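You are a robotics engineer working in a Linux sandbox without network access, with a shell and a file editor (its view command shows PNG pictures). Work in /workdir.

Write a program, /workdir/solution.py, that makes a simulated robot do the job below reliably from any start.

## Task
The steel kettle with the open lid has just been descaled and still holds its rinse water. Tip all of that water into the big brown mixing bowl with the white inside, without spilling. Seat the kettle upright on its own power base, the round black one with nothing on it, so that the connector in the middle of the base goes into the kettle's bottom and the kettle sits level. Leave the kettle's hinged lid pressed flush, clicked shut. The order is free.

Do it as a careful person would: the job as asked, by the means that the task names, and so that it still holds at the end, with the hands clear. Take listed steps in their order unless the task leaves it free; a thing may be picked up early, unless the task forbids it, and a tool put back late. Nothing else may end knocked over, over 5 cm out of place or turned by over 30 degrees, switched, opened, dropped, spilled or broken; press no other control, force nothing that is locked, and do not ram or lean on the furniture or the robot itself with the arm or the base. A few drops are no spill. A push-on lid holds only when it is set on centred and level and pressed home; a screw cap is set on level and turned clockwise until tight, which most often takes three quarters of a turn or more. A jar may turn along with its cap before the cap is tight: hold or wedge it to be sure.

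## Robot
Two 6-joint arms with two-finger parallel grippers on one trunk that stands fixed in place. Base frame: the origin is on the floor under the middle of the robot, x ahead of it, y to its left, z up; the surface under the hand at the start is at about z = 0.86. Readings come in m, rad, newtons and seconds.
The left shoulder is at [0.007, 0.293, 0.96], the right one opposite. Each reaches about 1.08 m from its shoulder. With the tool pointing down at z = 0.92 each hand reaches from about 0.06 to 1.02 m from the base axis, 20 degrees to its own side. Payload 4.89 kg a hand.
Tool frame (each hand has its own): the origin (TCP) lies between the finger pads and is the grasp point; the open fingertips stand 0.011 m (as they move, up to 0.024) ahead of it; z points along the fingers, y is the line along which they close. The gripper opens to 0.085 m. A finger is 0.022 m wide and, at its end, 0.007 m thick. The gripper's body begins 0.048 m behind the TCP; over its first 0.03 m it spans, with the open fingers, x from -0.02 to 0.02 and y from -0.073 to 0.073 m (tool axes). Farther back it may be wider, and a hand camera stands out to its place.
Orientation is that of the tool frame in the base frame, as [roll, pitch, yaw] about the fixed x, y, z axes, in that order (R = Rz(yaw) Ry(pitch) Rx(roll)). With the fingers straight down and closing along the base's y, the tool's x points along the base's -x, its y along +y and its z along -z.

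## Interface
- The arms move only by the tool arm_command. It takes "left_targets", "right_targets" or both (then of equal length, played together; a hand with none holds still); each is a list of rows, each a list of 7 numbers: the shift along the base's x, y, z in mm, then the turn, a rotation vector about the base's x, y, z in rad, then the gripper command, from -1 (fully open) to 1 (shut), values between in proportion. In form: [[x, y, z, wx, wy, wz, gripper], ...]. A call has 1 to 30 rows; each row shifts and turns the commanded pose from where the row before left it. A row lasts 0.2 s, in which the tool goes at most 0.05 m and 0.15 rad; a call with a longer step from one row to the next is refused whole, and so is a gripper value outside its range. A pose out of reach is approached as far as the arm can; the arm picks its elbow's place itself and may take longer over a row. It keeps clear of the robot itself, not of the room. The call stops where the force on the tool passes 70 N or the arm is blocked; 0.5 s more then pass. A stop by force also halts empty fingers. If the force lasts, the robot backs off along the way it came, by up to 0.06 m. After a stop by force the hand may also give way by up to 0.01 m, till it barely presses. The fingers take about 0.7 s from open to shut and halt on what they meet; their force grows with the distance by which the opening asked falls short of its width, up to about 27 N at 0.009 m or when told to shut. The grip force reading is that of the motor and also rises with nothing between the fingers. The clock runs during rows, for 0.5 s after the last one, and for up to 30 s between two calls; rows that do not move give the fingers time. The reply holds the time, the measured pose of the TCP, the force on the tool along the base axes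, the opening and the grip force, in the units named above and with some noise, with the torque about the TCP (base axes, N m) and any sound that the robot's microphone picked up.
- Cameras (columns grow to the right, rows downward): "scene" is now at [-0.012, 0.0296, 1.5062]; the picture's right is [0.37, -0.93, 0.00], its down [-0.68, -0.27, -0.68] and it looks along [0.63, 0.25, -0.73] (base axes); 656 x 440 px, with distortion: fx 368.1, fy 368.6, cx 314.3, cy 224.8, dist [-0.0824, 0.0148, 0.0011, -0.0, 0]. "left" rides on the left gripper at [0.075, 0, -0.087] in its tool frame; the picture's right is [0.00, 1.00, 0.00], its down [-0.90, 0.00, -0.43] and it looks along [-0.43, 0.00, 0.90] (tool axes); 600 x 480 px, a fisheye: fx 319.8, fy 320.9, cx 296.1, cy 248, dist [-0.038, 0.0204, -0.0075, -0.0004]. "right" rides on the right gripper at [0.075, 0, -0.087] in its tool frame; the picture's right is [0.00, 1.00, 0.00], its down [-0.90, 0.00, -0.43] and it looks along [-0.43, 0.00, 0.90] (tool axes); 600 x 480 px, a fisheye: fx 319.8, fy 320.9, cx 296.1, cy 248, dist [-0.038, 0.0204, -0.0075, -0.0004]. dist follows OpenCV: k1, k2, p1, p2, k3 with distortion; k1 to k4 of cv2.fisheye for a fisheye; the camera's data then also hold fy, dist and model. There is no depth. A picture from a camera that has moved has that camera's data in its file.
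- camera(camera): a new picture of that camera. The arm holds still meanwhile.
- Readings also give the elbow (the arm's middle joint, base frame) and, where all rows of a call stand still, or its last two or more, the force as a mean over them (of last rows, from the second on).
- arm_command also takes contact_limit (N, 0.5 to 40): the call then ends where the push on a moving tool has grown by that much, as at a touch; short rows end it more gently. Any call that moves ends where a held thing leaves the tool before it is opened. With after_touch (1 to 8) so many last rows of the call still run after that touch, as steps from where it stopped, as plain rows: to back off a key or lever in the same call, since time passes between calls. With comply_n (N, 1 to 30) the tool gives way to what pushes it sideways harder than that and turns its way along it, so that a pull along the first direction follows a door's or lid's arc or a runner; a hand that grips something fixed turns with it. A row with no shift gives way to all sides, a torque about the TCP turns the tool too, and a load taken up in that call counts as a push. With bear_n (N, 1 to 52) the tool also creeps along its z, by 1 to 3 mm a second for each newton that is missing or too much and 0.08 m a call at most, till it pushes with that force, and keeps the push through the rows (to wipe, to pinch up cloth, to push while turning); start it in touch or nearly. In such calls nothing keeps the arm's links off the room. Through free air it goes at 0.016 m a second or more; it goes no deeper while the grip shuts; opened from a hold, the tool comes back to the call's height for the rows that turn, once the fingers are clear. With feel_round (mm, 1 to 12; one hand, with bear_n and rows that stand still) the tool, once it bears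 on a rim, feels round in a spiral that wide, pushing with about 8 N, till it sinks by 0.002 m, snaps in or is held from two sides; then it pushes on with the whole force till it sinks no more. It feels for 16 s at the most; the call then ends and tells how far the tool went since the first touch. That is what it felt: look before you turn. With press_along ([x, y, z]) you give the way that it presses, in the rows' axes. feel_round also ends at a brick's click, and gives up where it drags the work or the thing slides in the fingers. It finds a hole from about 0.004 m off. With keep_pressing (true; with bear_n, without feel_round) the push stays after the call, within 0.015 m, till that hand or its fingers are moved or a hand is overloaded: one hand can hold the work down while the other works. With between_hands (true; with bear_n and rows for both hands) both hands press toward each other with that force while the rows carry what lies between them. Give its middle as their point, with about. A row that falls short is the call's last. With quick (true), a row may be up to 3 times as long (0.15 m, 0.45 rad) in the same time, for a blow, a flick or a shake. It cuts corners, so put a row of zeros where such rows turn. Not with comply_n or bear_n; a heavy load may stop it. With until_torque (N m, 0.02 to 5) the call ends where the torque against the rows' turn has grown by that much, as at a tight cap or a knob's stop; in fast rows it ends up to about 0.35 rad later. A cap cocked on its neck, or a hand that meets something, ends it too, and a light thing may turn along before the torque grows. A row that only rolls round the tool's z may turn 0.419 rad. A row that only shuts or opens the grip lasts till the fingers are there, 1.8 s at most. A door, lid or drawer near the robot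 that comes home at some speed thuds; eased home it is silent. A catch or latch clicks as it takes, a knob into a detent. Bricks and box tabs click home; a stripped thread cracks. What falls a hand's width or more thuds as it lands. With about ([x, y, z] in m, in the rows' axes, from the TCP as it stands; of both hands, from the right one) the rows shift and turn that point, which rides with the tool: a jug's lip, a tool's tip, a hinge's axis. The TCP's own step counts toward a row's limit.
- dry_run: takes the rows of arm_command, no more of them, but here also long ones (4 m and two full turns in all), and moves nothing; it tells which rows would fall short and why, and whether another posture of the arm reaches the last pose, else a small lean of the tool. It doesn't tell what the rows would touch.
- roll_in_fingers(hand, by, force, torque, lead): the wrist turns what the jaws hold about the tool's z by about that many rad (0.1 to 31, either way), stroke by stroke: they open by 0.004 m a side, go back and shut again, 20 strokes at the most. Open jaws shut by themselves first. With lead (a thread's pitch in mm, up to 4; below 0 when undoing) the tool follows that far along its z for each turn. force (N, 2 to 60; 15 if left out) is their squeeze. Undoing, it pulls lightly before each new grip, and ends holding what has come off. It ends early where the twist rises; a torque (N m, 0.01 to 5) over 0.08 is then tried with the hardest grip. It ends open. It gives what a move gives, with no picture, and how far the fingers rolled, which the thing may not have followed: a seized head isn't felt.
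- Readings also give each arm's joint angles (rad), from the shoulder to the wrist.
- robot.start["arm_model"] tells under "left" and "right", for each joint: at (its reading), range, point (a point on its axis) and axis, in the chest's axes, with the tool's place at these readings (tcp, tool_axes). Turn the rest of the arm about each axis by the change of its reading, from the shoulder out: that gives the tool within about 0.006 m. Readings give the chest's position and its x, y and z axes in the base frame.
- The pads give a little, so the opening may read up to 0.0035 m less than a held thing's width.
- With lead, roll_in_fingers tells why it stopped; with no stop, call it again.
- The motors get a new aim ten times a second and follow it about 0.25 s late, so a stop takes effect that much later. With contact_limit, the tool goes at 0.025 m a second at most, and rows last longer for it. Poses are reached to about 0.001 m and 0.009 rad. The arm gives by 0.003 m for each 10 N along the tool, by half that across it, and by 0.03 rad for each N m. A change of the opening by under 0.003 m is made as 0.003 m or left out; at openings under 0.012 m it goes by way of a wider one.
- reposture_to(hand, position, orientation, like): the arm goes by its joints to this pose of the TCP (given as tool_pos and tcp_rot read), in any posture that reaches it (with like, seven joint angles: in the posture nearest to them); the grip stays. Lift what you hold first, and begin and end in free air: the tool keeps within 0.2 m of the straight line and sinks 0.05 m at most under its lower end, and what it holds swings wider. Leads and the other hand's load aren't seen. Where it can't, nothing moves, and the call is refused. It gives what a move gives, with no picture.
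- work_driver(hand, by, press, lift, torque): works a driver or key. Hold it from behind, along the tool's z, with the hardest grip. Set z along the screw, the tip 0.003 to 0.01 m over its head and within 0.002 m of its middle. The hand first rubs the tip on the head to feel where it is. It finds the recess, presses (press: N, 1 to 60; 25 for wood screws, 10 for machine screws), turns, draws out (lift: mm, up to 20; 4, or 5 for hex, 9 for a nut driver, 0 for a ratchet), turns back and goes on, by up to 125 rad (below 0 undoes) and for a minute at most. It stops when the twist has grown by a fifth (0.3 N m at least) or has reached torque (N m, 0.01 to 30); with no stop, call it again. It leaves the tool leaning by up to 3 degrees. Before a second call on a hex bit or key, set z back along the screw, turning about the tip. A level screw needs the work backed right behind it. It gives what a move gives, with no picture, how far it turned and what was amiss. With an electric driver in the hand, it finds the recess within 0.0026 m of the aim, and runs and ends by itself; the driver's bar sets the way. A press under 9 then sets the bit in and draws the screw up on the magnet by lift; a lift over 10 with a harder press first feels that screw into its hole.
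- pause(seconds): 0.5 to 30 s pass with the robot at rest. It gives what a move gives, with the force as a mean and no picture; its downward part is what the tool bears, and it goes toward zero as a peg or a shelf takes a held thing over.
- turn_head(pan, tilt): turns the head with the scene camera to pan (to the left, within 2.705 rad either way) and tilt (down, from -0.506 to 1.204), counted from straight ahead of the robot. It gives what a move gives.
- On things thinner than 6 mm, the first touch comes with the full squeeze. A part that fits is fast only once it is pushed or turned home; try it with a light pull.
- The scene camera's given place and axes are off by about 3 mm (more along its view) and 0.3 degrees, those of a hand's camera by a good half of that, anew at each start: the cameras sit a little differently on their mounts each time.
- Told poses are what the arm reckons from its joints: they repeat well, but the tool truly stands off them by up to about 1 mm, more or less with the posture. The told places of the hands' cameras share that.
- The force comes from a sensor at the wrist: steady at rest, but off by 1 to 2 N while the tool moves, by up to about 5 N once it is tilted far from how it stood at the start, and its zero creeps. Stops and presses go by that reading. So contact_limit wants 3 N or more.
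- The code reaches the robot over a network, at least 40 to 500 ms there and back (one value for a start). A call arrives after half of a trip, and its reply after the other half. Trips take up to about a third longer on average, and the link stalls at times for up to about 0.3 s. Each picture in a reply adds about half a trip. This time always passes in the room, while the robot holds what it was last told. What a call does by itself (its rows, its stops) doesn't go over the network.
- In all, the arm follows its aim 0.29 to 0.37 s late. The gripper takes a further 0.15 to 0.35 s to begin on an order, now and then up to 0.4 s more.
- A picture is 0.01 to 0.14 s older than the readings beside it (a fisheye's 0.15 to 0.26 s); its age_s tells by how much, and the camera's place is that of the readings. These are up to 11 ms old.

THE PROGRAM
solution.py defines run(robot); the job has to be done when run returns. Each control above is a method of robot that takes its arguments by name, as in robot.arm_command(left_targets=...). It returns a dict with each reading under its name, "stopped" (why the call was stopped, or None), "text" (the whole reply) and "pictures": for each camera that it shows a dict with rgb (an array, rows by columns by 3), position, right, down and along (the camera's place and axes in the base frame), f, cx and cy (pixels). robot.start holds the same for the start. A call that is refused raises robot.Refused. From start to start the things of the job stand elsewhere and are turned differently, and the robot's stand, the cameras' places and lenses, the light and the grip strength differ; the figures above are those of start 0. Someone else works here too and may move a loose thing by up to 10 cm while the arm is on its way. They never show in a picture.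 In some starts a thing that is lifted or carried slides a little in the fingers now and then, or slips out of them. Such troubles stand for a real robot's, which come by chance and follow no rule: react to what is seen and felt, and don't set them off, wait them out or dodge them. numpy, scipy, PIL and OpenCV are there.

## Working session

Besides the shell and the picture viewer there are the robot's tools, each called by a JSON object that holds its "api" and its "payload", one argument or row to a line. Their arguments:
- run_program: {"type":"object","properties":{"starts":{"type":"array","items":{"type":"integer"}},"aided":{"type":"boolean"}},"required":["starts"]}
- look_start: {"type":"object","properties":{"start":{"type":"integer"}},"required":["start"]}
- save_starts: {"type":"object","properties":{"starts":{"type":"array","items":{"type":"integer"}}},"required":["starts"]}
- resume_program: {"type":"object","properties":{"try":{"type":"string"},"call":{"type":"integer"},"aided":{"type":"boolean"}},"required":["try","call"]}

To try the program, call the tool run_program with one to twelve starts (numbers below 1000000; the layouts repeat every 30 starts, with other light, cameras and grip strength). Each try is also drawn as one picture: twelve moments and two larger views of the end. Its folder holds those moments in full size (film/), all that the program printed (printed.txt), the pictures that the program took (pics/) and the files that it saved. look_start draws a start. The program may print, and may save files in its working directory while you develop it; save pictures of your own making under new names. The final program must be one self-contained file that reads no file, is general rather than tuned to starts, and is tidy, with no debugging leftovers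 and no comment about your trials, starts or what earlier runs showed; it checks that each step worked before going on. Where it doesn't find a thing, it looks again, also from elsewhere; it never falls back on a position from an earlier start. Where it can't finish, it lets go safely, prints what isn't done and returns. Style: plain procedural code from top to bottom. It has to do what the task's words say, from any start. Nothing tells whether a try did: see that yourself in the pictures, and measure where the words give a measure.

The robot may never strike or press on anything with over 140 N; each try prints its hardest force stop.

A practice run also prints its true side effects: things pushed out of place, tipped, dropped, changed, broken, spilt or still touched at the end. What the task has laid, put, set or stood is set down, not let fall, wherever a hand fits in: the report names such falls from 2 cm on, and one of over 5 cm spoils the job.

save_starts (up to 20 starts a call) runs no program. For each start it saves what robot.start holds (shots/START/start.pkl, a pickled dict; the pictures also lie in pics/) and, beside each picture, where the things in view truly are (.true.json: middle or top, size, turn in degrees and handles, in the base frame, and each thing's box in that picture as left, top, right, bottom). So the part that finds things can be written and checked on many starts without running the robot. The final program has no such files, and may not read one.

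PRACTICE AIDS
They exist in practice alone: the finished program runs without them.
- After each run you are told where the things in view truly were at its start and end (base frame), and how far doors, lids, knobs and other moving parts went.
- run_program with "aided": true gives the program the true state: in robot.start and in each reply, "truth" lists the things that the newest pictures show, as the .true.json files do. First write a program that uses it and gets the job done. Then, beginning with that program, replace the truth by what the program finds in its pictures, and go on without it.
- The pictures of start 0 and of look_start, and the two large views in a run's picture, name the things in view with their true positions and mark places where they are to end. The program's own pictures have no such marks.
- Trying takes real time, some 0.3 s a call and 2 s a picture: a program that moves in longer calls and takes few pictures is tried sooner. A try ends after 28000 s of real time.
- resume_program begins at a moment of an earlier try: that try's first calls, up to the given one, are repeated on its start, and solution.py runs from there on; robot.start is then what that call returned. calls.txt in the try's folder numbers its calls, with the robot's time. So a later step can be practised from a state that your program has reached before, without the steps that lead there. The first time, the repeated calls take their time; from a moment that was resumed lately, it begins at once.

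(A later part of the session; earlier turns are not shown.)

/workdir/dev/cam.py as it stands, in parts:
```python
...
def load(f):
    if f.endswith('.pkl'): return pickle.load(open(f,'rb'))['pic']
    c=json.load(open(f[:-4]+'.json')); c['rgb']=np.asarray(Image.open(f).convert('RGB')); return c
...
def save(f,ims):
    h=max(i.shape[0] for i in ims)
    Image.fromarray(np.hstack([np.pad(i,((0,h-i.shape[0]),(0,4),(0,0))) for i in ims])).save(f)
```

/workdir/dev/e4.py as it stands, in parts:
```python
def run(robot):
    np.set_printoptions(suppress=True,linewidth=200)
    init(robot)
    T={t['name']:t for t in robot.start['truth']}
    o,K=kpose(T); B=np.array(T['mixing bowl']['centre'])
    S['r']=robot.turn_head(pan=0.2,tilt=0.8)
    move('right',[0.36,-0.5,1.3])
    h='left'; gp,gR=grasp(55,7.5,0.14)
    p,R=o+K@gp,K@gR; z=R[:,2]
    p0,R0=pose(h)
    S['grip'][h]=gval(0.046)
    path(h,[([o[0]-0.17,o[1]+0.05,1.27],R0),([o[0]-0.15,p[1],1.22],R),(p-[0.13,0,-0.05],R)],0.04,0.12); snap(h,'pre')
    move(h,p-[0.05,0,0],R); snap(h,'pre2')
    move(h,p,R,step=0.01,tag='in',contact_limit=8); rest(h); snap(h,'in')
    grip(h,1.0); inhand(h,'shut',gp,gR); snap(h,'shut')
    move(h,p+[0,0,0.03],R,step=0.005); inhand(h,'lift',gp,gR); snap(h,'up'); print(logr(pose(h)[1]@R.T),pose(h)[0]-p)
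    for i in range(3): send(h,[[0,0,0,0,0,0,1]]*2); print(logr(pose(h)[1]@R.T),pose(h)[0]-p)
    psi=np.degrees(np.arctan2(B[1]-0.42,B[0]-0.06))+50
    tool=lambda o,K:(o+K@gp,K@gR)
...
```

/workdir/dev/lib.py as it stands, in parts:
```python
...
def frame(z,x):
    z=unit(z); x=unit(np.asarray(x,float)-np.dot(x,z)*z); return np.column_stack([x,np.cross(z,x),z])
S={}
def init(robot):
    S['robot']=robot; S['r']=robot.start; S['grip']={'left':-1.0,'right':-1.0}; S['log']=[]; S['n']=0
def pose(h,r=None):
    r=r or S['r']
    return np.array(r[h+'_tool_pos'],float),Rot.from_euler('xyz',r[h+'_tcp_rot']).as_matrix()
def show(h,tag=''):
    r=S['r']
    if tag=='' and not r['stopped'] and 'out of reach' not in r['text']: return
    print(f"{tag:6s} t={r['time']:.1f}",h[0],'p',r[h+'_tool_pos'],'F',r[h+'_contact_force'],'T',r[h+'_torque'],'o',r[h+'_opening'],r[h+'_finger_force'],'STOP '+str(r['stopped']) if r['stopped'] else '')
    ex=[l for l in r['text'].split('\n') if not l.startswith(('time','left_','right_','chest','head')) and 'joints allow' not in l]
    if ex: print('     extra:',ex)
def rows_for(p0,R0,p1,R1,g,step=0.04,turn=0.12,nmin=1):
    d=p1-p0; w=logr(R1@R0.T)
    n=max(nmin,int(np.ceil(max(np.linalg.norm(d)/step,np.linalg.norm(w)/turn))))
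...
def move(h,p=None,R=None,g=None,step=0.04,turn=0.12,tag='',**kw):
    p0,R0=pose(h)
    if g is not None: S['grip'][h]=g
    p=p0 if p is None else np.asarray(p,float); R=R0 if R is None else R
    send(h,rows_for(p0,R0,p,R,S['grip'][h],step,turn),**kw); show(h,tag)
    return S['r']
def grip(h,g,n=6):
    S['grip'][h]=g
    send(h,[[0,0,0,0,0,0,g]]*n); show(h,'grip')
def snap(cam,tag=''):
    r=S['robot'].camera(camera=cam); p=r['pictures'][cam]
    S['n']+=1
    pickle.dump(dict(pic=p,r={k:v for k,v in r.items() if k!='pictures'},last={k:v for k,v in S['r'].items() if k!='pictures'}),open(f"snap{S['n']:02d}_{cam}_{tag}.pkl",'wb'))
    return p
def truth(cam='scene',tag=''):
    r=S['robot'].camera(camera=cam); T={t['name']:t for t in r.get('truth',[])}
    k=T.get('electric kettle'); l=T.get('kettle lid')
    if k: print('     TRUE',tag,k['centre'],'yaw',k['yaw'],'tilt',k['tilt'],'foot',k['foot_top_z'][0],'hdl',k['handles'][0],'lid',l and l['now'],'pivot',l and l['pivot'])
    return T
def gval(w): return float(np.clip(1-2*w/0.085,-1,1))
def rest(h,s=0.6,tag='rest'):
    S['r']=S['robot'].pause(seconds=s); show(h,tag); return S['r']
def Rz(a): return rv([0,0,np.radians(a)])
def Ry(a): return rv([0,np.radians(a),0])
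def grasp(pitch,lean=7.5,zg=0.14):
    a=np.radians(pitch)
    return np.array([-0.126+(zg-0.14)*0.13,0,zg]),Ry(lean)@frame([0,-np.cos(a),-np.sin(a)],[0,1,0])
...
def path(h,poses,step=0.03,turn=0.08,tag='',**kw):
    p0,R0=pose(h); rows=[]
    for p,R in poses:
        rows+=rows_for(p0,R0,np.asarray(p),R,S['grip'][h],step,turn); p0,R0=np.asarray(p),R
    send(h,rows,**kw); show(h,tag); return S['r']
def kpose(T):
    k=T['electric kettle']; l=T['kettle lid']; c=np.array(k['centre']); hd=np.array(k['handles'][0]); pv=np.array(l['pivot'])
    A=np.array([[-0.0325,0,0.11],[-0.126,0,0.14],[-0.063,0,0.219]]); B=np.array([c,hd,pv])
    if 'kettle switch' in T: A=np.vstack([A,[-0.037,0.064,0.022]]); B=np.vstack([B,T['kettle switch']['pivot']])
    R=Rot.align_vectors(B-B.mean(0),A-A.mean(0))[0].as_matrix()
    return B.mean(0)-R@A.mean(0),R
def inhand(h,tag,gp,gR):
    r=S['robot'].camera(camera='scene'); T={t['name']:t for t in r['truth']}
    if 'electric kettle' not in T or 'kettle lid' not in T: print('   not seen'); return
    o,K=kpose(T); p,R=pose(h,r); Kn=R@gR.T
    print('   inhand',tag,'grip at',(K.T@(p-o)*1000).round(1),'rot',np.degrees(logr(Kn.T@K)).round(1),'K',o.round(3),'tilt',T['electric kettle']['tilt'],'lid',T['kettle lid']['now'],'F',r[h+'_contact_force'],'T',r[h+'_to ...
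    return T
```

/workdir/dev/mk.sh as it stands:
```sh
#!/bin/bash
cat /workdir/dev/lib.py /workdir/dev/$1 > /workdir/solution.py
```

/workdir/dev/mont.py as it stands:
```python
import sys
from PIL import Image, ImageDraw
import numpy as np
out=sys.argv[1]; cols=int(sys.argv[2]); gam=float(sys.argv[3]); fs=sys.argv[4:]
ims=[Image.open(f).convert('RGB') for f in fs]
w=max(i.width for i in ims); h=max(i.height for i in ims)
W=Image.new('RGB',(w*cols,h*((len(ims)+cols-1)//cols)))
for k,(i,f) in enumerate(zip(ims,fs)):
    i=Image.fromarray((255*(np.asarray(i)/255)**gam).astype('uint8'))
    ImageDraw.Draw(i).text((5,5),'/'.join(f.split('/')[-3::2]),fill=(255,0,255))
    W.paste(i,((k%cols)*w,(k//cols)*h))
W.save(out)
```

View /tmp/m.png

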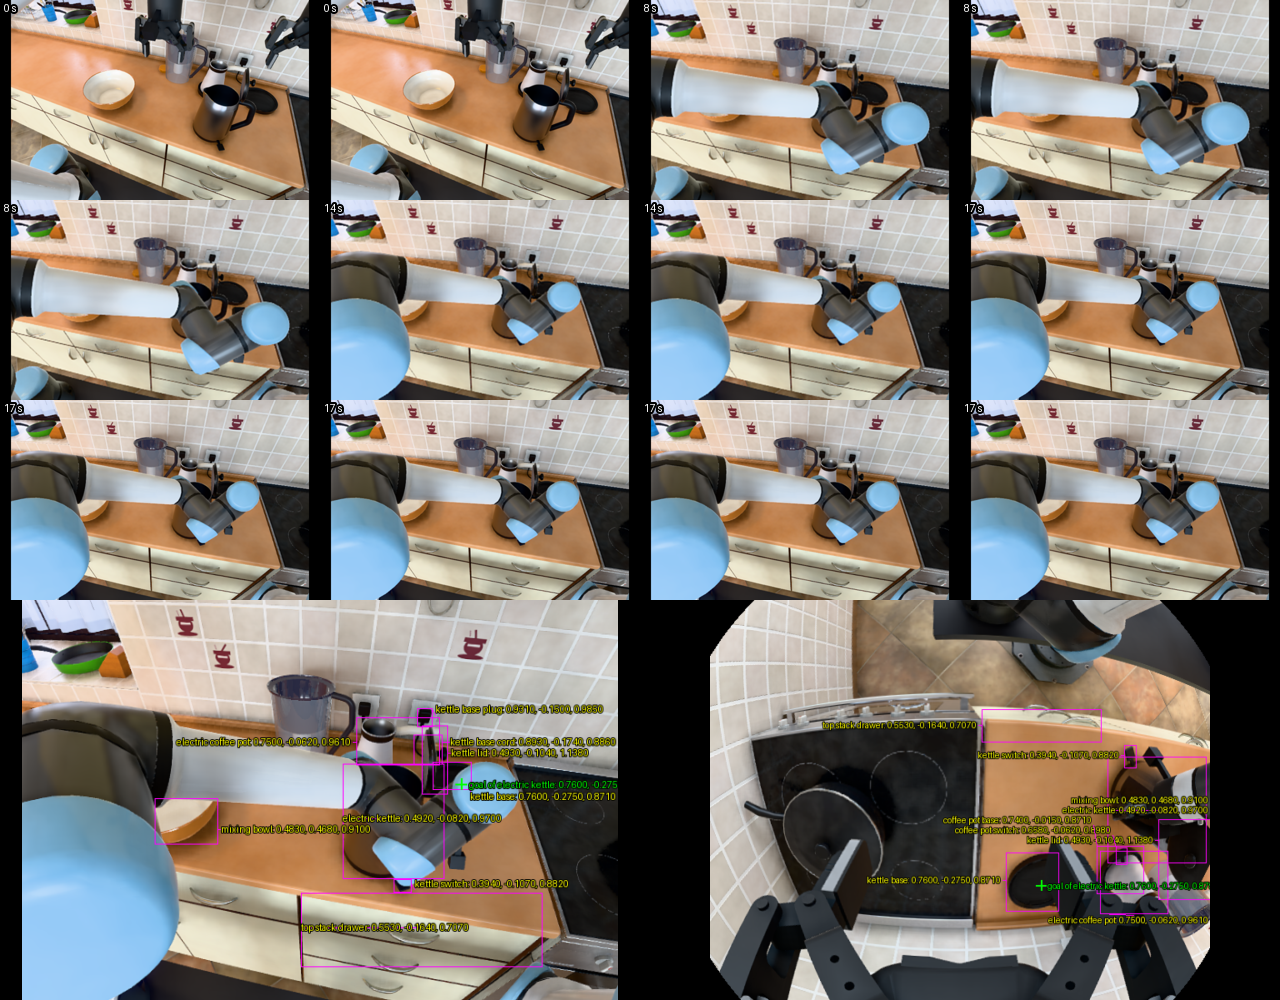

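```bash
cd /workdir/dev && sed -i "s/o,K=kpose(T); p,R=pose(h,r); Kn/o,K=kpose(T); r=S['r']; p,R=pose(h,r); Kn/" lib.py && sed -i "s/grasp(55,7.5,0.14)/grasp(45,7.5,0.14)/; s/gval(0.046)/gval(0.042)/g" e4.py && ./mk.sh e4.py
```

```text
(no output)
```

{"api": "run_program", "payload": {
  "starts": [0],
  "aided": true
}}

```text
start 0: the program ran to its end; ended at 85 s after 51 calls; force stops 0; side effects: none; picture: runs/007_start0/film.png
truly, at the start (base frame, m): electric kettle middle [0.49, -0.083, 0.97], turned -90.0 degrees; mixing bowl middle [0.483, 0.468, 0.91], turned -66.0 degrees; kettle base top [0.76, -0.275, 0.877], turned -90.0 degrees; kettle lid middle [0.491, -0.104, 1.138], turned to 81.8 degrees (shut 0.0, open 82.0); kettle switch middle [0.392, -0.107, 0.882], turned to 0.0 degrees (shut 0.0, open 14.0)
truly, at the end (base frame, m): electric kettle middle [0.491, -0.083, 0.97], turned -92.0 degrees; mixing bowl middle [0.483, 0.468, 0.91], turned -66.0 degrees; kettle base top [0.76, -0.275, 0.877], turned -90.0 degrees; kettle lid middle [0.492, -0.054, 1.079], turned to -0.0 degrees (shut 0.0, open 82.0); kettle switch middle [0.392, -0.104, 0.882], turned to 0.0 degrees (shut 0.0, open 14.0); coffee pot switch middle [0.658, -0.062, 0.898], turned to -0.0 degrees (shut 0.0, open 14.0); top stack drawer middle [0.553, -0.164, 0.707], slid to 0.0 (shut 0.0, open 0.351); electric coffee pot middle [0.75, -0.062, 0.961], turned -78.0 degrees; kettle base middle [0.76, -0.275, 0.871], turned -102.0 degrees; coffee pot base middle [0.74, -0.015, 0.871], turned -78.0 degrees; front left hob knob middle [0.338, -0.568, 0.79], turned to 0.0 degrees (shut 0.0, open 160.0)
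truly, parts that move: kettle lid turns from 0 (shut) to 82 (open) degrees: 81.8 at the start, -0 to 81.9 on the way, -0 at the end; kettle switch turns from 0 (shut) to 14 (open) degrees: 0 at the start, 0 to 0 on the way, 0 at the end; coffee pot switch turns from 0 (shut) to 14 (open) degrees: -0 at the start, -0 to -0 on the way, -0 at the end; top stack drawer slides from 0 (shut) to 351 (open) mm: 0 at the start, 0 to 0 on the way, 0 at the end; odds drawer slides from 0 (shut) to 351 (open) mm: 0 at the start, 0 to 0 on the way, 0 at the end; front left hob knob turns from 0 (shut) to 160 (open) degrees: 0 at the start, 0 to 0 on the way, 0 at the end
nhand down grip at [-124.2   -1.3  147. ] rot [ 1.2 -0.9 -2.7] K [ 0.492 -0.049  0.862] tilt 2 lid -0.0 F [-3.5, 1.9, -4.5] T [-0.76, -0.18, 0.01] o 0.0239 26.2
grip   t=82.7 l p [0.4904, -0.1756, 1.0063] F [-2.4, 1.7, 1.3] T [-0.16, -0.1, -0.13] o 0.0424 0.0 
   inhand open grip at [-124.7   -2.3  146.4] rot [-0.1 -0.1 -1.5] K [ 0.491 -0.051  0.86 ] tilt 0 lid -0.0 F [-2.4, 1.7, 1.3] T [-0.16, -0.1, -0.13] o 0.0424 0.0
   inhand away grip at [-127.4   79.1  139.5] rot [ 0.3  0.1 -1.7] K [ 0.491 -0.051  0.86 ] tilt 0 lid -0.0 F [-1.9, 1.5, 1.0] T [-0.13, -0.08, -0.13] o 0.0424 0.0
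     TRUE  [0.491, -0.083, 0.97] yaw -92.0 tilt 0 foot 0.86 hdl [0.488, -0.177, 1.0] lid -0.0 pivot [0.49, -0.114, 1.079]
{'electric kettle': {'name': 'electric kettle', 'centre': [0.491, -0.083, 0.97], 'size': [0.225, 0.16, 0.22], 'yaw': -92.0, 'tilt': 0, 'foot_top_z': [0.86, 1.08], 'handles': [[0.488, -0.177, 1.0]]}, 'mixing bowl': {'name': 'mixing bowl', 'centre': [0.483, 0.468, 0.91], 'size': [0.26, 0.26, 0.101], 'yaw': -66.0, 'tilt': 0, 'foot_top_z': [0.86, 0.961]}, 'kettle base': {'name': 'kettle base', 'centre': [0.76, -0.275, 0.871], 'size': [0.183, 0.183, 0.023], 'yaw': -102.0, 'tilt': 0, 'foot_top_z': [0.86, 0.883]}, 'kettle lid': {'name': 'kettle lid', 'centre': [0.492, -0.054, 1.079], 'handles': [[0.492, -0.037, 1.102]], 'moves': 'turns', 'axis': [1.0, -0.03, 0.0], 'pivot': [0.49, -0.114, 1.079], 'now': -0.0, 'shut_open': [0.0, 82.0]}, 'kettle switch': {'name': 'kettle switch', 'centre': [0.392, -0.104, 0.882], 'handles': [[0.387, -0.107, 0.886]], 'moves': 'turns', 'axis': [0.47, -0.88, 0.0], 'pivot': [0.426, -0.086, 0.882], 'now': 0.0, 'shut_open': [0.0, 14.0]}, 'top stack drawer': {'name': 'top stack drawer', 'centre': [0.553, -0.164, 0.707], 'handles': [[0.35, -0.164, 0.717]], 'moves': 'slides', 'axis': [-1.0, 0.0, 0.0], 'now': 0.0, 'shut_open': [0.0, 0.351]}, 'electric coffee pot': {'name': 'electric coffee pot', 'centre': [0.75, -0.062, 0.961], 'size': [0.216, 0.121, 0.17], 'yaw': -78.0, 'tilt': 0, 'foot_top_z': [0.876, 1.046], 'handles': [[0.764, -0.128, 1.029]]}, 'coffee pot base': {'name': 'coffee pot base', 'centre': [0.74, -0.015, 0.871], 'size': [0.148, 0.148, 0.023], 'yaw': -78.0, 'tilt': 0, 'foot_top_z': [0.86, 0.883]}, 'front left hob knob': {'name': 'front left hob knob', 'centre': [0.338, -0.568, 0.79], 'handles': [[0.329, -0.568, 0.79]], 'moves':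 'turns', 'axis': [1.0, 0.0, 0.0], 'pivot': [0.348, -0.568, 0.79], 'now': 0.0, 'shut_open': [0.0, 160.0]}}
```

```bash
cd /workdir; D=$(ls -d runs/* | tail -1); head -c 2800 $D/printed.txt; cp $D/film.png /tmp/m.png
```

```text
       t=7.3 l p [0.3446, -0.1754, 1.186] F [-2.0, 1.7, 1.7] T [-0.17, -0.04, -0.13] o 0.042 0.1 
     extra: ['left hand out of reach, approached as far as the arm can: row 13 (row 13: the arm would meet the other arm; short by 0.034 m and 0.0 rad)']
       t=8.7 l p [0.3445, -0.1755, 1.186] F [-2.2, 1.4, 1.5] T [-0.15, -0.07, -0.1] o 0.042 0.0 
     extra: ['left hand out of reach, approached as far as the arm can: row 1 (row 1: the arm would meet the other arm; short by 0.035 m and 0.0 rad)']
in     t=19.1 l p [0.4904, -0.1758, 1.0018] F [-3.0, 0.5, 3.2] T [-0.04, -0.01, -0.04] o 0.042 0.1 
rest   t=20.4 l p [0.4905, -0.1757, 1.0016] F [-2.5, 0.8, 1.9] T [-0.1, -0.05, -0.05] o 0.042 0.0 
grip   t=23.3 l p [0.4905, -0.1756, 1.0015] F [-2.7, 2.7, 1.7] T [-0.65, -0.13, -0.14] o 0.0243 26.9 
   inhand shut grip at [-125.5   -0.6  141.5] rot [ 0.2 -0.7 -0.2] K [ 0.49 -0.05  0.86] tilt 0 lid 81.8 F [-2.7, 2.7, 1.7] T [-0.65, -0.13, -0.14] o 0.0243 26.9
   inhand lift grip at [-125.1   -1.1  143.4] rot [2.3 6.5 1.8] K [ 0.48  -0.067  0.875] tilt 6 lid 81.7 F [-2.0, 2.0, -10.3] T [-1.32, -0.2, -0.17] o 0.0289 26.1
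[ 0.01270792 -0.00200831 -0.00103038] [ 0.00019214 -0.00046126  0.0301637 ]
[ 0.01129425 -0.00218195 -0.00243446] [ 0.00029214 -0.00046126  0.0301637 ]
[ 0.01129425 -0.00218195 -0.00243446] [ 0.00029214 -0.00046126  0.0301637 ]
[ 0.01129425 -0.00218195 -0.00243446] [ 0.00029214 -0.00046126  0.0301637 ]
   inhand stage grip at [-124.7   -0.5  143.3] rot [2.1 7.8 1.9] K [0.472 0.17  0.871] tilt 8 lid 81.6 F [-1.9, 1.4, -9.1] T [-1.1, 0.21, -0.06] o 0.03 26.4
   inhand 60 grip at [-124.1   -1.2  146.6] rot [ 2.1 -1.9 -2.2] K [0.339 0.249 1.017] tilt 58 lid 80.9 F [-4.2, 2.8, -6.6] T [0.45, 0.08, 0.45] o 0.0236 27.2
   inhand 70 grip at [-124.2   -1.5  146.7] rot [ 2.  -2.1 -2.3] K [0.334 0.245 1.033] tilt 68 lid 80.8 F [-5.1, 3.5, -6.4] T [0.74, -0.04, 0.58] o 0.0236 26.2
   inhand 80 grip at [-124.7   -1.1  146.6] rot [ 2.  -2.4 -2.3] K [0.334 0.247 1.05 ] tilt 78 lid -0.0 F [-5.5, 3.8, -6.0] T [1.07, -0.06, 0.62] o 0.0236 27.4
   inhand 90 grip at [-124.6   -0.8  146.5] rot [ 1.7 -2.6 -1.8] K [0.341 0.256 1.067] tilt 87 lid -0.0 F [-6.0, 3.8, -5.3] T [1.33, -0.07, 0.68] o 0.0236 26.9
   inhand 100 grip at [-124.5   -1.1  146.8] rot [ 2.  -2.9 -2.1] K [0.348 0.27  1.104] tilt 97 lid 0.1 F [-6.1, 4.1, -3.3] T [1.45, 0.03, 0.64] o 0.0236 27.1
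   inhand 110 grip at [-124.5   -1.1  146.1] rot [ 1.8 -2.7 -2. ] K [0.363 0.288 1.138] tilt 107 lid 0.3 F [-6.3, 4.6, -3.2] T [1.62, 0.08, 0.61] o 0.0236 26.4
   inhand 120 grip at [-124.3   -0.9  146.6] rot [ 1.9 -3.  -2.2] K [0.377 0.31  1.167] tilt 117 lid 0.5 F [-7.3, 4.8, -3.1] T [1.76, 0.23, 0.64] o 0.0239 27.2
   inhand back grip at [-124.2   -0.3  147.2] rot [ 1.7 -0.9 -2. ] K [ 0.49  -0.052  0.884] ti
```

View /tmp/m.png

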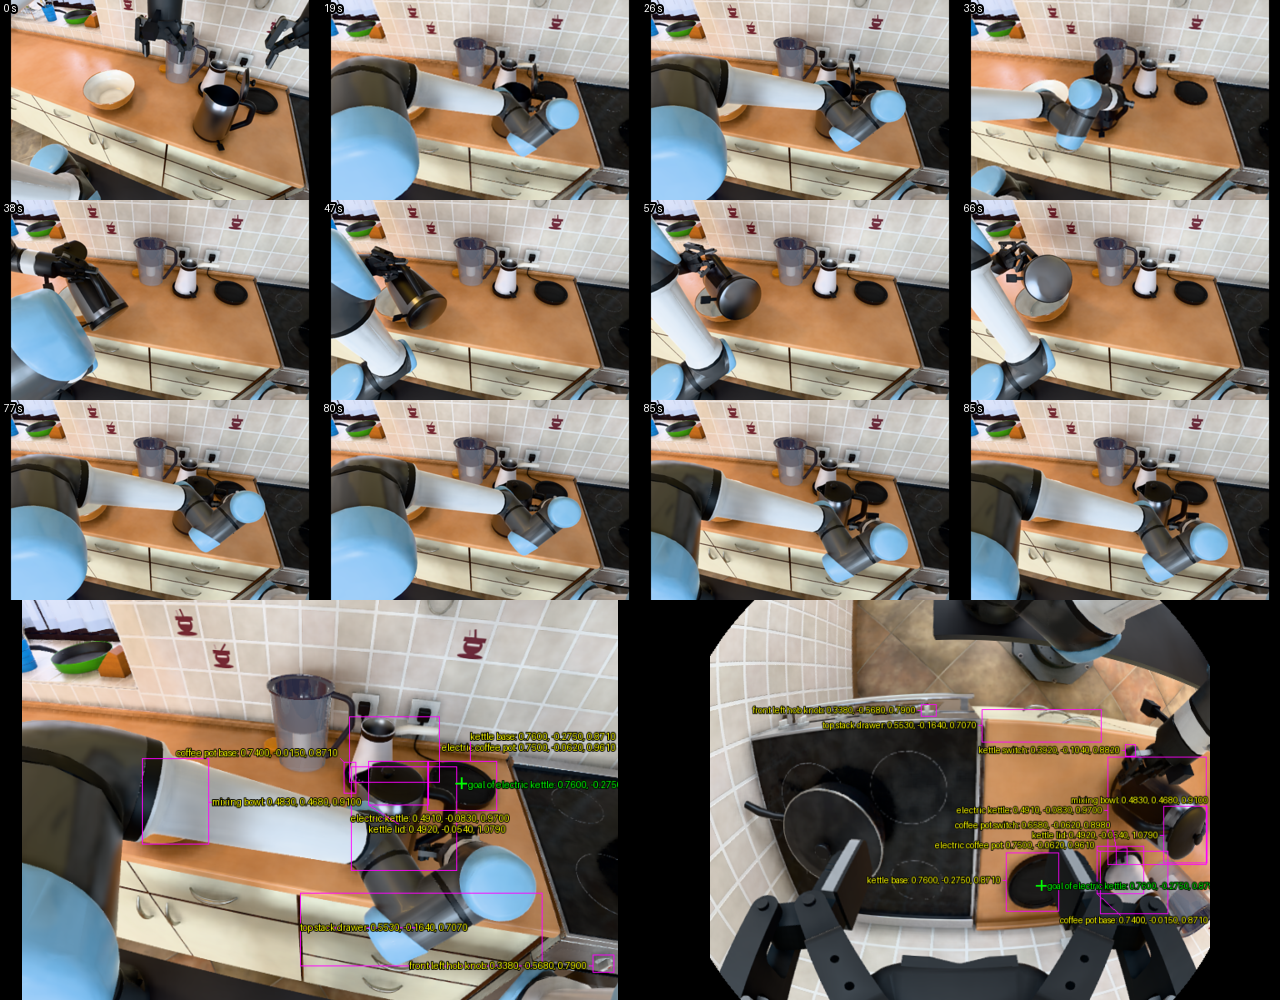

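```bash
cd /workdir; D=runs/007_start0; grep -h back $D/printed.txt | cut -c1-220; python3 dev/mont.py /tmp/m.png 3 0.7 $(ls $D/pics/*left.png | tail -4 | sed 2d) $(ls $D/pics/*scene.png | tail -7 | head -1) ; ls $D/film; python3 - <<'E'
import pickle,glob
for f in sorted(glob.glob('/workdir/runs/007_start0/snap*')):
    d=pickle.load(open(f,'rb')); print(f[-20:],list(d['r'].keys()),d['r']['text'][:200])
E
```

```text
   inhand back grip at [-124.2   -0.3  147.2] rot [ 1.7 -0.9 -2. ] K [ 0.49  -0.052  0.884] tilt 1 lid -0.0 F [-1.6, 1.6, -7.5] T [-1.08, -0.02, -0.15] o 0.0239 27.2
00_0s.png
01_19s.png
02_26s.png
03_33s.png
04_38s.png
05_47s.png
06_57s.png
07_66s.png
08_77s.png
09_80s.png
10_85s.png
11_85s.png
/snap01_left_pre.pkl ['stopped', 'text', 'taken', 'truth'] taken
snap02_left_pre2.pkl ['stopped', 'text', 'taken', 'truth'] taken
0/snap03_left_in.pkl ['stopped', 'text', 'taken', 'truth'] taken
snap04_left_shut.pkl ['stopped', 'text', 'taken', 'truth'] taken
0/snap05_left_up.pkl ['stopped', 'text', 'taken', 'truth'] taken
ap06_left_poured.pkl ['stopped', 'text', 'taken', 'truth'] taken
```

View /tmp/m.png

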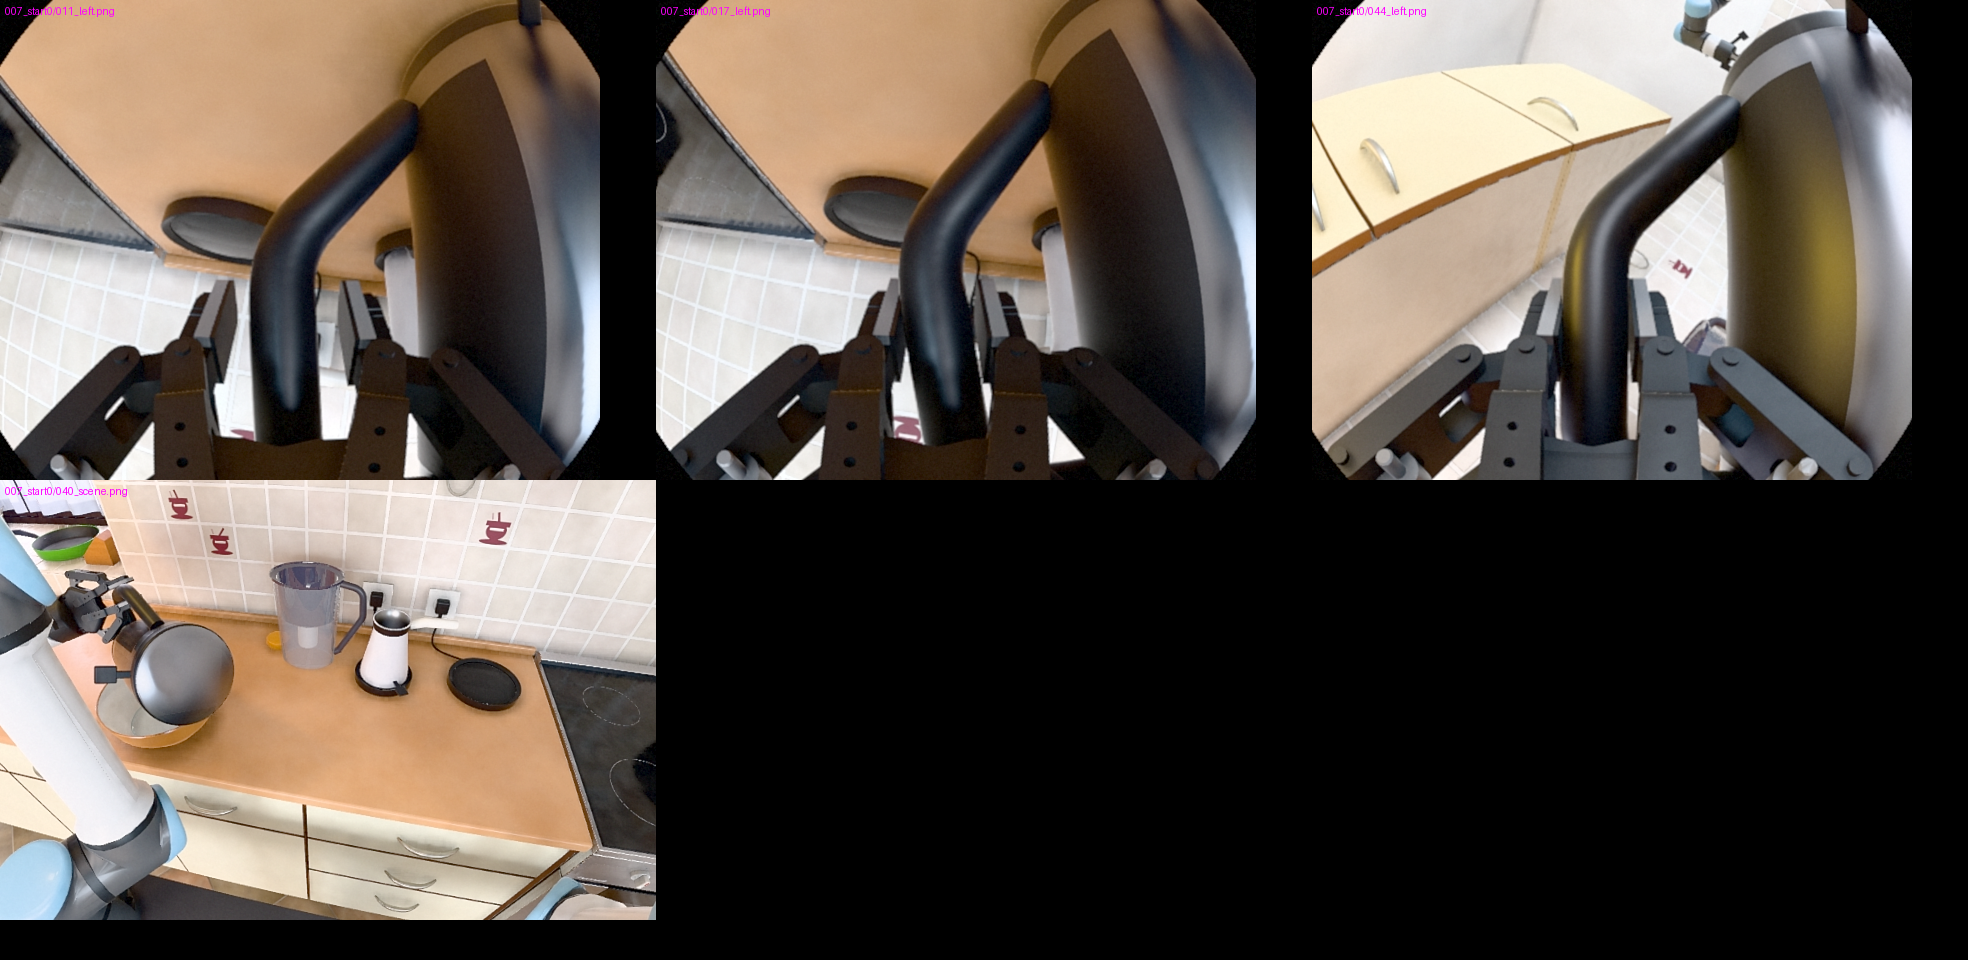

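```bash
cd /workdir/dev && python3 - <<'E'
s=open('lib.py').read()
s=s.replace("""    if tag=='' and not r['stopped'] and 'out of reach' not in r['text']: return
    print(""","""    ex=[l for l in r['text'].split('\\n') if not l.startswith(('time','left_','right_','chest','head')) and 'joints allow' not in l and not l.startswith('stopped in')]
    if tag=='' and not r['stopped'] and not ex: return
    print(""").replace("""'STOP '+str(r['stopped']) if r['stopped'] else '')
    ex=[l for l in r['text'].split('\\n') if not l.startswith(('time','left_','right_','chest','head')) and 'joints allow' not in l]
""","""'STOP '+str(r['stopped'])[:60] if r['stopped'] else '')
""")
open('lib.py','w').write(s)
E
cat > e5.py <<'E'
def run(robot):
    np.set_printoptions(suppress=True,linewidth=200)
    init(robot)
    T={t['name']:t for t in robot.start['truth']}
    o=np.array([0.49,-0.05,0.86]); K=Rz(90)
    S['r']=robot.turn_head(pan=-0.05,tilt=0.75)
    move('left',[0.33,0.35,1.3]); move('left',[0.40,0.2,1.2],frame([0.3,-0.7,-0.4],[-1,0,-1])); snap('left','open')
    h='right'
    hinge=np.array([-0.063,0,0.219])
    def at(ang,back=0.009):
        k=hinge+Ry(-ang)@np.array([0.0765,0,0.0215]); pitch=75-50*ang/82
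        R=Ry(pitch)@frame([1,0,0],[0,0,1]); return o+K@(k-back*R[:,2]),K@R
    move(h,[0.40,-0.34,1.28]); snap('scene','open')
    p,R=at(82,0.12); move(h,p,R); snap(h,'lidpre')
    p,R=at(82,0.05); move(h,p,R,g=gval(0.05)); snap(h,'lidpre2')
    p,R=at(82); move(h,p,R,step=0.01,contact_limit=5,tag='in'); snap(h,'lidin')
    grip(h,1.0); truth()
    for a in (72,60,30,12,6,3,0):
        path(h,[at(a)],step=0.008,tag=str(a)); truth('left')
    grip(h,gval(0.05)); truth()
    move(h,pose(h)[0]+[0,0,0.04]); grip(h,1.0); truth(); snap('left','shut'); snap(h,'shut')
    p,R=at(0,0.0); move(h,p,R,step=0.004,contact_limit=12,tag='press'); rest(h); truth()
    move(h,pose(h)[0]+[0,-0.03,0.06],g=-1); truth(); move(h,[0.49,-0.25,1.22]); snap(h,'shut2'); snap('scene','shut')
E
./mk.sh e5.py
```

```text
(no output)
```

{"api": "run_program", "payload": {
  "starts": [0],
  "aided": true
}}

```text
start 0: the program ran to its end; ended at 49 s after 43 calls; force stops 0; side effects: none; picture: runs/008_start0/film.png
truly, at the start (base frame, m): electric kettle middle [0.49, -0.083, 0.97], turned -90.0 degrees; mixing bowl middle [0.483, 0.468, 0.91], turned -66.0 degrees; kettle base top [0.76, -0.275, 0.877], turned -90.0 degrees; kettle lid middle [0.491, -0.104, 1.138], turned to 81.8 degrees (shut 0.0, open 82.0); kettle switch middle [0.392, -0.107, 0.882], turned to 0.0 degrees (shut 0.0, open 14.0)
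truly, at the end (base frame, m): electric kettle middle [0.49, -0.079, 0.97], turned -90.0 degrees; mixing bowl middle [0.483, 0.468, 0.91], turned -66.0 degrees; kettle base top [0.76, -0.275, 0.877], turned -90.0 degrees; kettle lid middle [0.49, -0.05, 1.079], turned to -0.0 degrees (shut 0.0, open 82.0); kettle switch middle [0.391, -0.104, 0.882], turned to 0.0 degrees (shut 0.0, open 14.0); coffee pot switch middle [0.658, -0.062, 0.898], turned to -0.0 degrees (shut 0.0, open 14.0); filter funnel middle [0.78, 0.195, 1.014], turned -90.0 degrees; electric coffee pot middle [0.75, -0.062, 0.961], turned -78.0 degrees; filter jug middle [0.78, 0.161, 0.983], turned -90.0 degrees; kettle base middle [0.76, -0.275, 0.871], turned -102.0 degrees
truly, parts that move: kettle lid turns from 0 (shut) to 82 (open) degrees: 81.8 at the start, -0 to 81.8 on the way, -0 at the end; kettle switch turns from 0 (shut) to 14 (open) degrees: 0 at the start, 0 to 0 on the way, 0 at the end; coffee pot switch turns from 0 (shut) to 14 (open) degrees: -0 at the start, -0 to -0 on the way, -0 at the end; top stack drawer slides from 0 (shut) to 351 (open) mm: 0 at the start, 0 to 0 on the way, 0 at the end
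r p [0.4902, -0.1168, 1.1624] F [0.0, 1.4, -4.3] T [-0.46, -0.02, -0.08] o 0.0236 27.1 
     TRUE  [0.49, -0.082, 0.97] yaw -90.0 tilt 0 foot 0.86 hdl [0.49, -0.176, 1.0] lid 69.4 pivot [0.49, -0.113, 1.079]
60     t=23.4 r p [0.4904, -0.101, 1.1614] F [-0.4, -0.8, -4.3] T [-0.35, -0.02, -0.02] o 0.0236 26.9 
     TRUE  [0.49, -0.081, 0.97] yaw -90.0 tilt 0 foot 0.86 hdl [0.49, -0.175, 1.001] lid 59.2 pivot [0.49, -0.112, 1.079]
30     t=25.8 r p [0.4899, -0.0629, 1.1446] F [0.3, -2.6, 1.1] T [-0.25, 0.07, 0.0] o 0.0236 27.1 
     TRUE  [0.49, -0.081, 0.971] yaw -90.0 tilt 0 foot 0.86 hdl [0.49, -0.174, 1.001] lid 29.5 pivot [0.49, -0.111, 1.079]
12     t=27.9 r p [0.4896, -0.0462, 1.1265] F [2.4, -3.6, 2.7] T [-0.46, -0.17, 0.0] o 0.0236 26.4 
     TRUE  [0.49, -0.079, 0.97] yaw -90.0 tilt 0 foot 0.86 hdl [0.49, -0.173, 1.0] lid 11.7 pivot [0.49, -0.11, 1.079]
6      t=29.4 r p [0.4897, -0.0417, 1.117] F [-1.2, -2.9, 4.0] T [-0.48, -0.3, -0.11] o 0.0236 25.7 
     TRUE  [0.49, -0.079, 0.97] yaw -90.0 tilt 0 foot 0.86 hdl [0.49, -0.173, 1.0] lid 3.2 pivot [0.49, -0.11, 1.079]
3      t=30.7 r p [0.4897, -0.04, 1.1133] F [-2.1, -3.4, 5.8] T [-0.45, -0.27, -0.11] o 0.0236 27.2 
     extra: ['heard: click']
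     TRUE  [0.49, -0.079, 0.97] yaw -90.0 tilt 0 foot 0.86 hdl [0.49, -0.173, 1.0] lid -0.0 pivot [0.49, -0.11, 1.079]
0      t=32.0 r p [0.4898, -0.0396, 1.1134] F [-1.2, -5.2, 14.7] T [-0.09, -0.01, -0.02] o 0.0236 27.0 
     TRUE  [0.49, -0.079, 0.97] yaw -90.0 tilt 0 foot 0.86 hdl [0.49, -0.173, 1.0] lid -0.0 pivot [0.49, -0.11, 1.079]
grip   t=35.8 r p [0.4897, -0.0395, 1.1135] F [0.1, 0.4, 1.0] T [-0.13, 0.01, -0.02] o 0.0503 0.0 
     TRUE  [0.49, -0.079, 0.97] yaw -90.0 tilt 0 foot 0.86 hdl [0.49, -0.173, 1.0] lid -0.0 pivot [0.49, -0.11, 1.079]
grip   t=40.3 r p [0.4898, -0.0387, 1.1464] F [0.0, 0.4, 0.2] T [-0.11, 0.01, -0.06] o 0.0 19.6 
     TRUE  [0.49, -0.079, 0.97] yaw -90.0 tilt 0 foot 0.86 hdl [0.49, -0.173, 1.0] lid -0.0 pivot [0.49, -0.11, 1.079]
press  t=43.2 r p [0.4898, -0.0378, 1.1329] F [-0.5, -0.2, 2.6] T [-0.17, -0.01, -0.02] o 0.0 20.3 STOP stopped in row 7 (right hand): the force on the tool changed
rest   t=44.5 r p [0.4897, -0.0377, 1.133] F [-0.1, 0.2, 1.5] T [-0.17, -0.01, -0.02] o 0.0 19.9 
     TRUE  [0.49, -0.079, 0.97] yaw -90.0 tilt 0 foot 0.86 hdl [0.49, -0.173, 1.0] lid -0.0 pivot [0.49, -0.11, 1.079]
     TRUE  [0.49, -0.079, 0.97] yaw -90.0 tilt 0 foot 0.86 hdl [0.49, -0.173, 1.0] lid -0.0 pivot [0.49, -0.11, 1.079]
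```

```bash
cd /workdir; D=$(ls -d runs/* | tail -1); head -c 1300 $D/printed.txt;  python3 - <<E
import sys; sys.path.insert(0,'dev')
from cam import *
import glob
fs=sorted(glob.glob('$D/snap*'))
ims=[(255*(load(f)['rgb']/255)**0.7).astype('uint8') for f in fs if 'scene' not in f]
Image.fromarray(np.vstack([np.hstack([ims[0],ims[1],ims[3]]),np.hstack(ims[4:7])])).save('/tmp/m.png')
E
```

```text
in     t=17.3 r p [0.4902, -0.1323, 1.1609] F [-0.3, 1.9, 0.5] T [-0.32, -0.02, -0.09] o 0.05 0.0 
grip   t=20.2 r p [0.4902, -0.1325, 1.1609] F [0.8, 1.5, 0.4] T [-0.28, -0.07, -0.37] o 0.0236 26.4 
     TRUE  [0.49, -0.082, 0.97] yaw -90.0 tilt 0 foot 0.86 hdl [0.49, -0.176, 1.0] lid 80.3 pivot [0.49, -0.113, 1.079]
72     t=21.7 r p [0.4902, -0.1168, 1.1624] F [0.0, 1.4, -4.3] T [-0.46, -0.02, -0.08] o 0.0236 27.1 
     TRUE  [0.49, -0.082, 0.97] yaw -90.0 tilt 0 foot 0.86 hdl [0.49, -0.176, 1.0] lid 69.4 pivot [0.49, -0.113, 1.079]
60     t=23.4 r p [0.4904, -0.101, 1.1614] F [-0.4, -0.8, -4.3] T [-0.35, -0.02, -0.02] o 0.0236 26.9 
     TRUE  [0.49, -0.081, 0.97] yaw -90.0 tilt 0 foot 0.86 hdl [0.49, -0.175, 1.001] lid 59.2 pivot [0.49, -0.112, 1.079]
30     t=25.8 r p [0.4899, -0.0629, 1.1446] F [0.3, -2.6, 1.1] T [-0.25, 0.07, 0.0] o 0.0236 27.1 
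     TRUE  [0.49, -0.081, 0.971] yaw -90.0 tilt 0 foot 0.86 hdl [0.49, -0.174, 1.001] lid 29.5 pivot [0.49, -0.111, 1.079]
12     t=27.9 r p [0.4896, -0.0462, 1.1265] F [2.4, -3.6, 2.7] T [-0.46, -0.17, 0.0] o 0.0236 26.4 
     TRUE  [0.49, -0.079, 0.97] yaw -90.0 tilt 0 foot 0.86 hdl [0.49, -0.173, 1.0] lid 11.7 pivot [0.49, -0.11, 1.079]
6      t=29.4 r p [0.4897, -0.0417, 1.117] F [-1.2, -2.9, 4.0] T [-0.48, -0.3, -0.11] o 0.02
```

View /tmp/m.png

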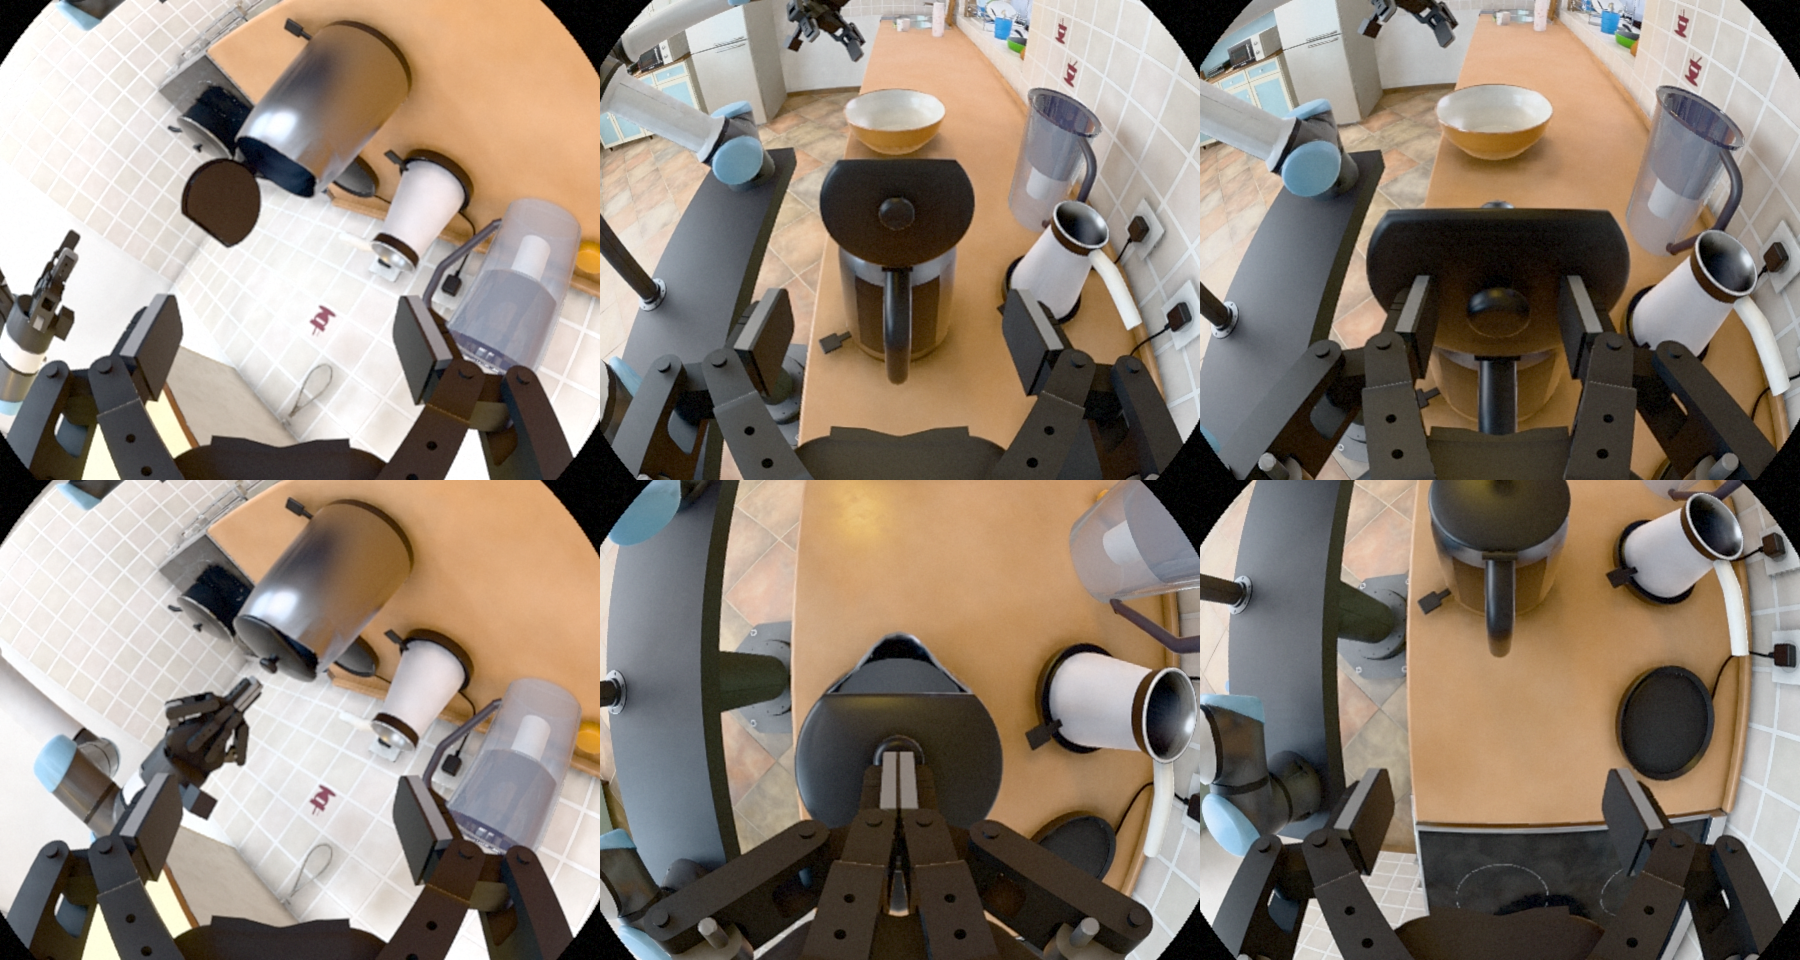

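```bash
cd /workdir/dev && cat > e6.py <<'E'
def run(robot):
    np.set_printoptions(suppress=True,linewidth=200)
    init(robot); S['r']=robot.pause(seconds=0.5)
    S['grip']['left']=-1
    p,R=pose('left'); path('left',[(p+[-0.05,0,0.12],R),([0.36,0.15,1.25],R),([0.52,0.08,1.05],frame([0.6,-0.8,-0.6],[0,0,-1]))],0.04,0.12)
    S['r']=robot.turn_head(pan=-0.25,tilt=0.7)
    T=truth(); o,K=kpose(T); Bc=np.array([0.76,-0.275,0.877])
    h='right'; gp,gR=grasp(45,7.5,0.143)
    tool=lambda o,K:(o+K@gp,K@gR)
    p,R=tool(o,K); S['grip'][h]=gval(0.042)
    path(h,[(p-[0.08,0.05,-0.15],R),(p-[0.08,0,-0.03],R)],0.04,0.12,'pre'); snap(h,'pre')
    move(h,p-[0.05,0,0],R); snap(h,'pre2')
    move(h,p,R,step=0.01); snap(h,'in'); rest(h)
    grip(h,1.0); inhand(h,'shut',gp,gR); snap(h,'shut')
    move(h,p+[0,0,0.04],R,step=0.008); inhand(h,'lift',gp,gR); snap(h,'up')
    K=Rz(100)
    path(h,[tool(np.array([0.55,-0.25,0.9]),K),tool(Bc+[-0.15,0,0.025],K)]); snap(h,'near')
    path(h,[tool(Bc+[0,0,0.02],K)]); T=inhand(h,'over',gp,gR); snap(h,'over'); snap('left','over'); snap('scene','over')
    for d in ([0,0],[0.003,0],[0.006,0],[0,0.004],[0,-0.007],[-0.01,0]):
        o1,K1=kpose(T); p,R=pose(h); Q=Rz(100)@K1.T
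        p=Bc+[*d,0.012]+Q@(p-o1); R=Q@R
        move(h,p,R,step=0.005); print('offset',d); inhand(h,'above',gp,gR); snap(h,'above')
        move(h,p-[0,0,0.02],R,step=0.002,contact_limit=6); rest(h,0.5,'touch'); T2=inhand(h,'touch',gp,gR)
        move(h,pose(h)[0]-[0,0,0.004],R,step=0.002,contact_limit=6); rest(h,0.5,'touch2'); T2=inhand(h,'touch',gp,gR); print('      base',T2['kettle base'].get('centre'),'foot',T2['electric kettle']['foot_top_z']);snap(h,'touch'); snap('left','touch')
        move(h,p+[0,0,0.005],R,step=0.005); T=robot.camera(camera='scene')['truth']; T={t['name']:t for t in T}
E
./mk.sh e6.py
```

```text
(no output)
```

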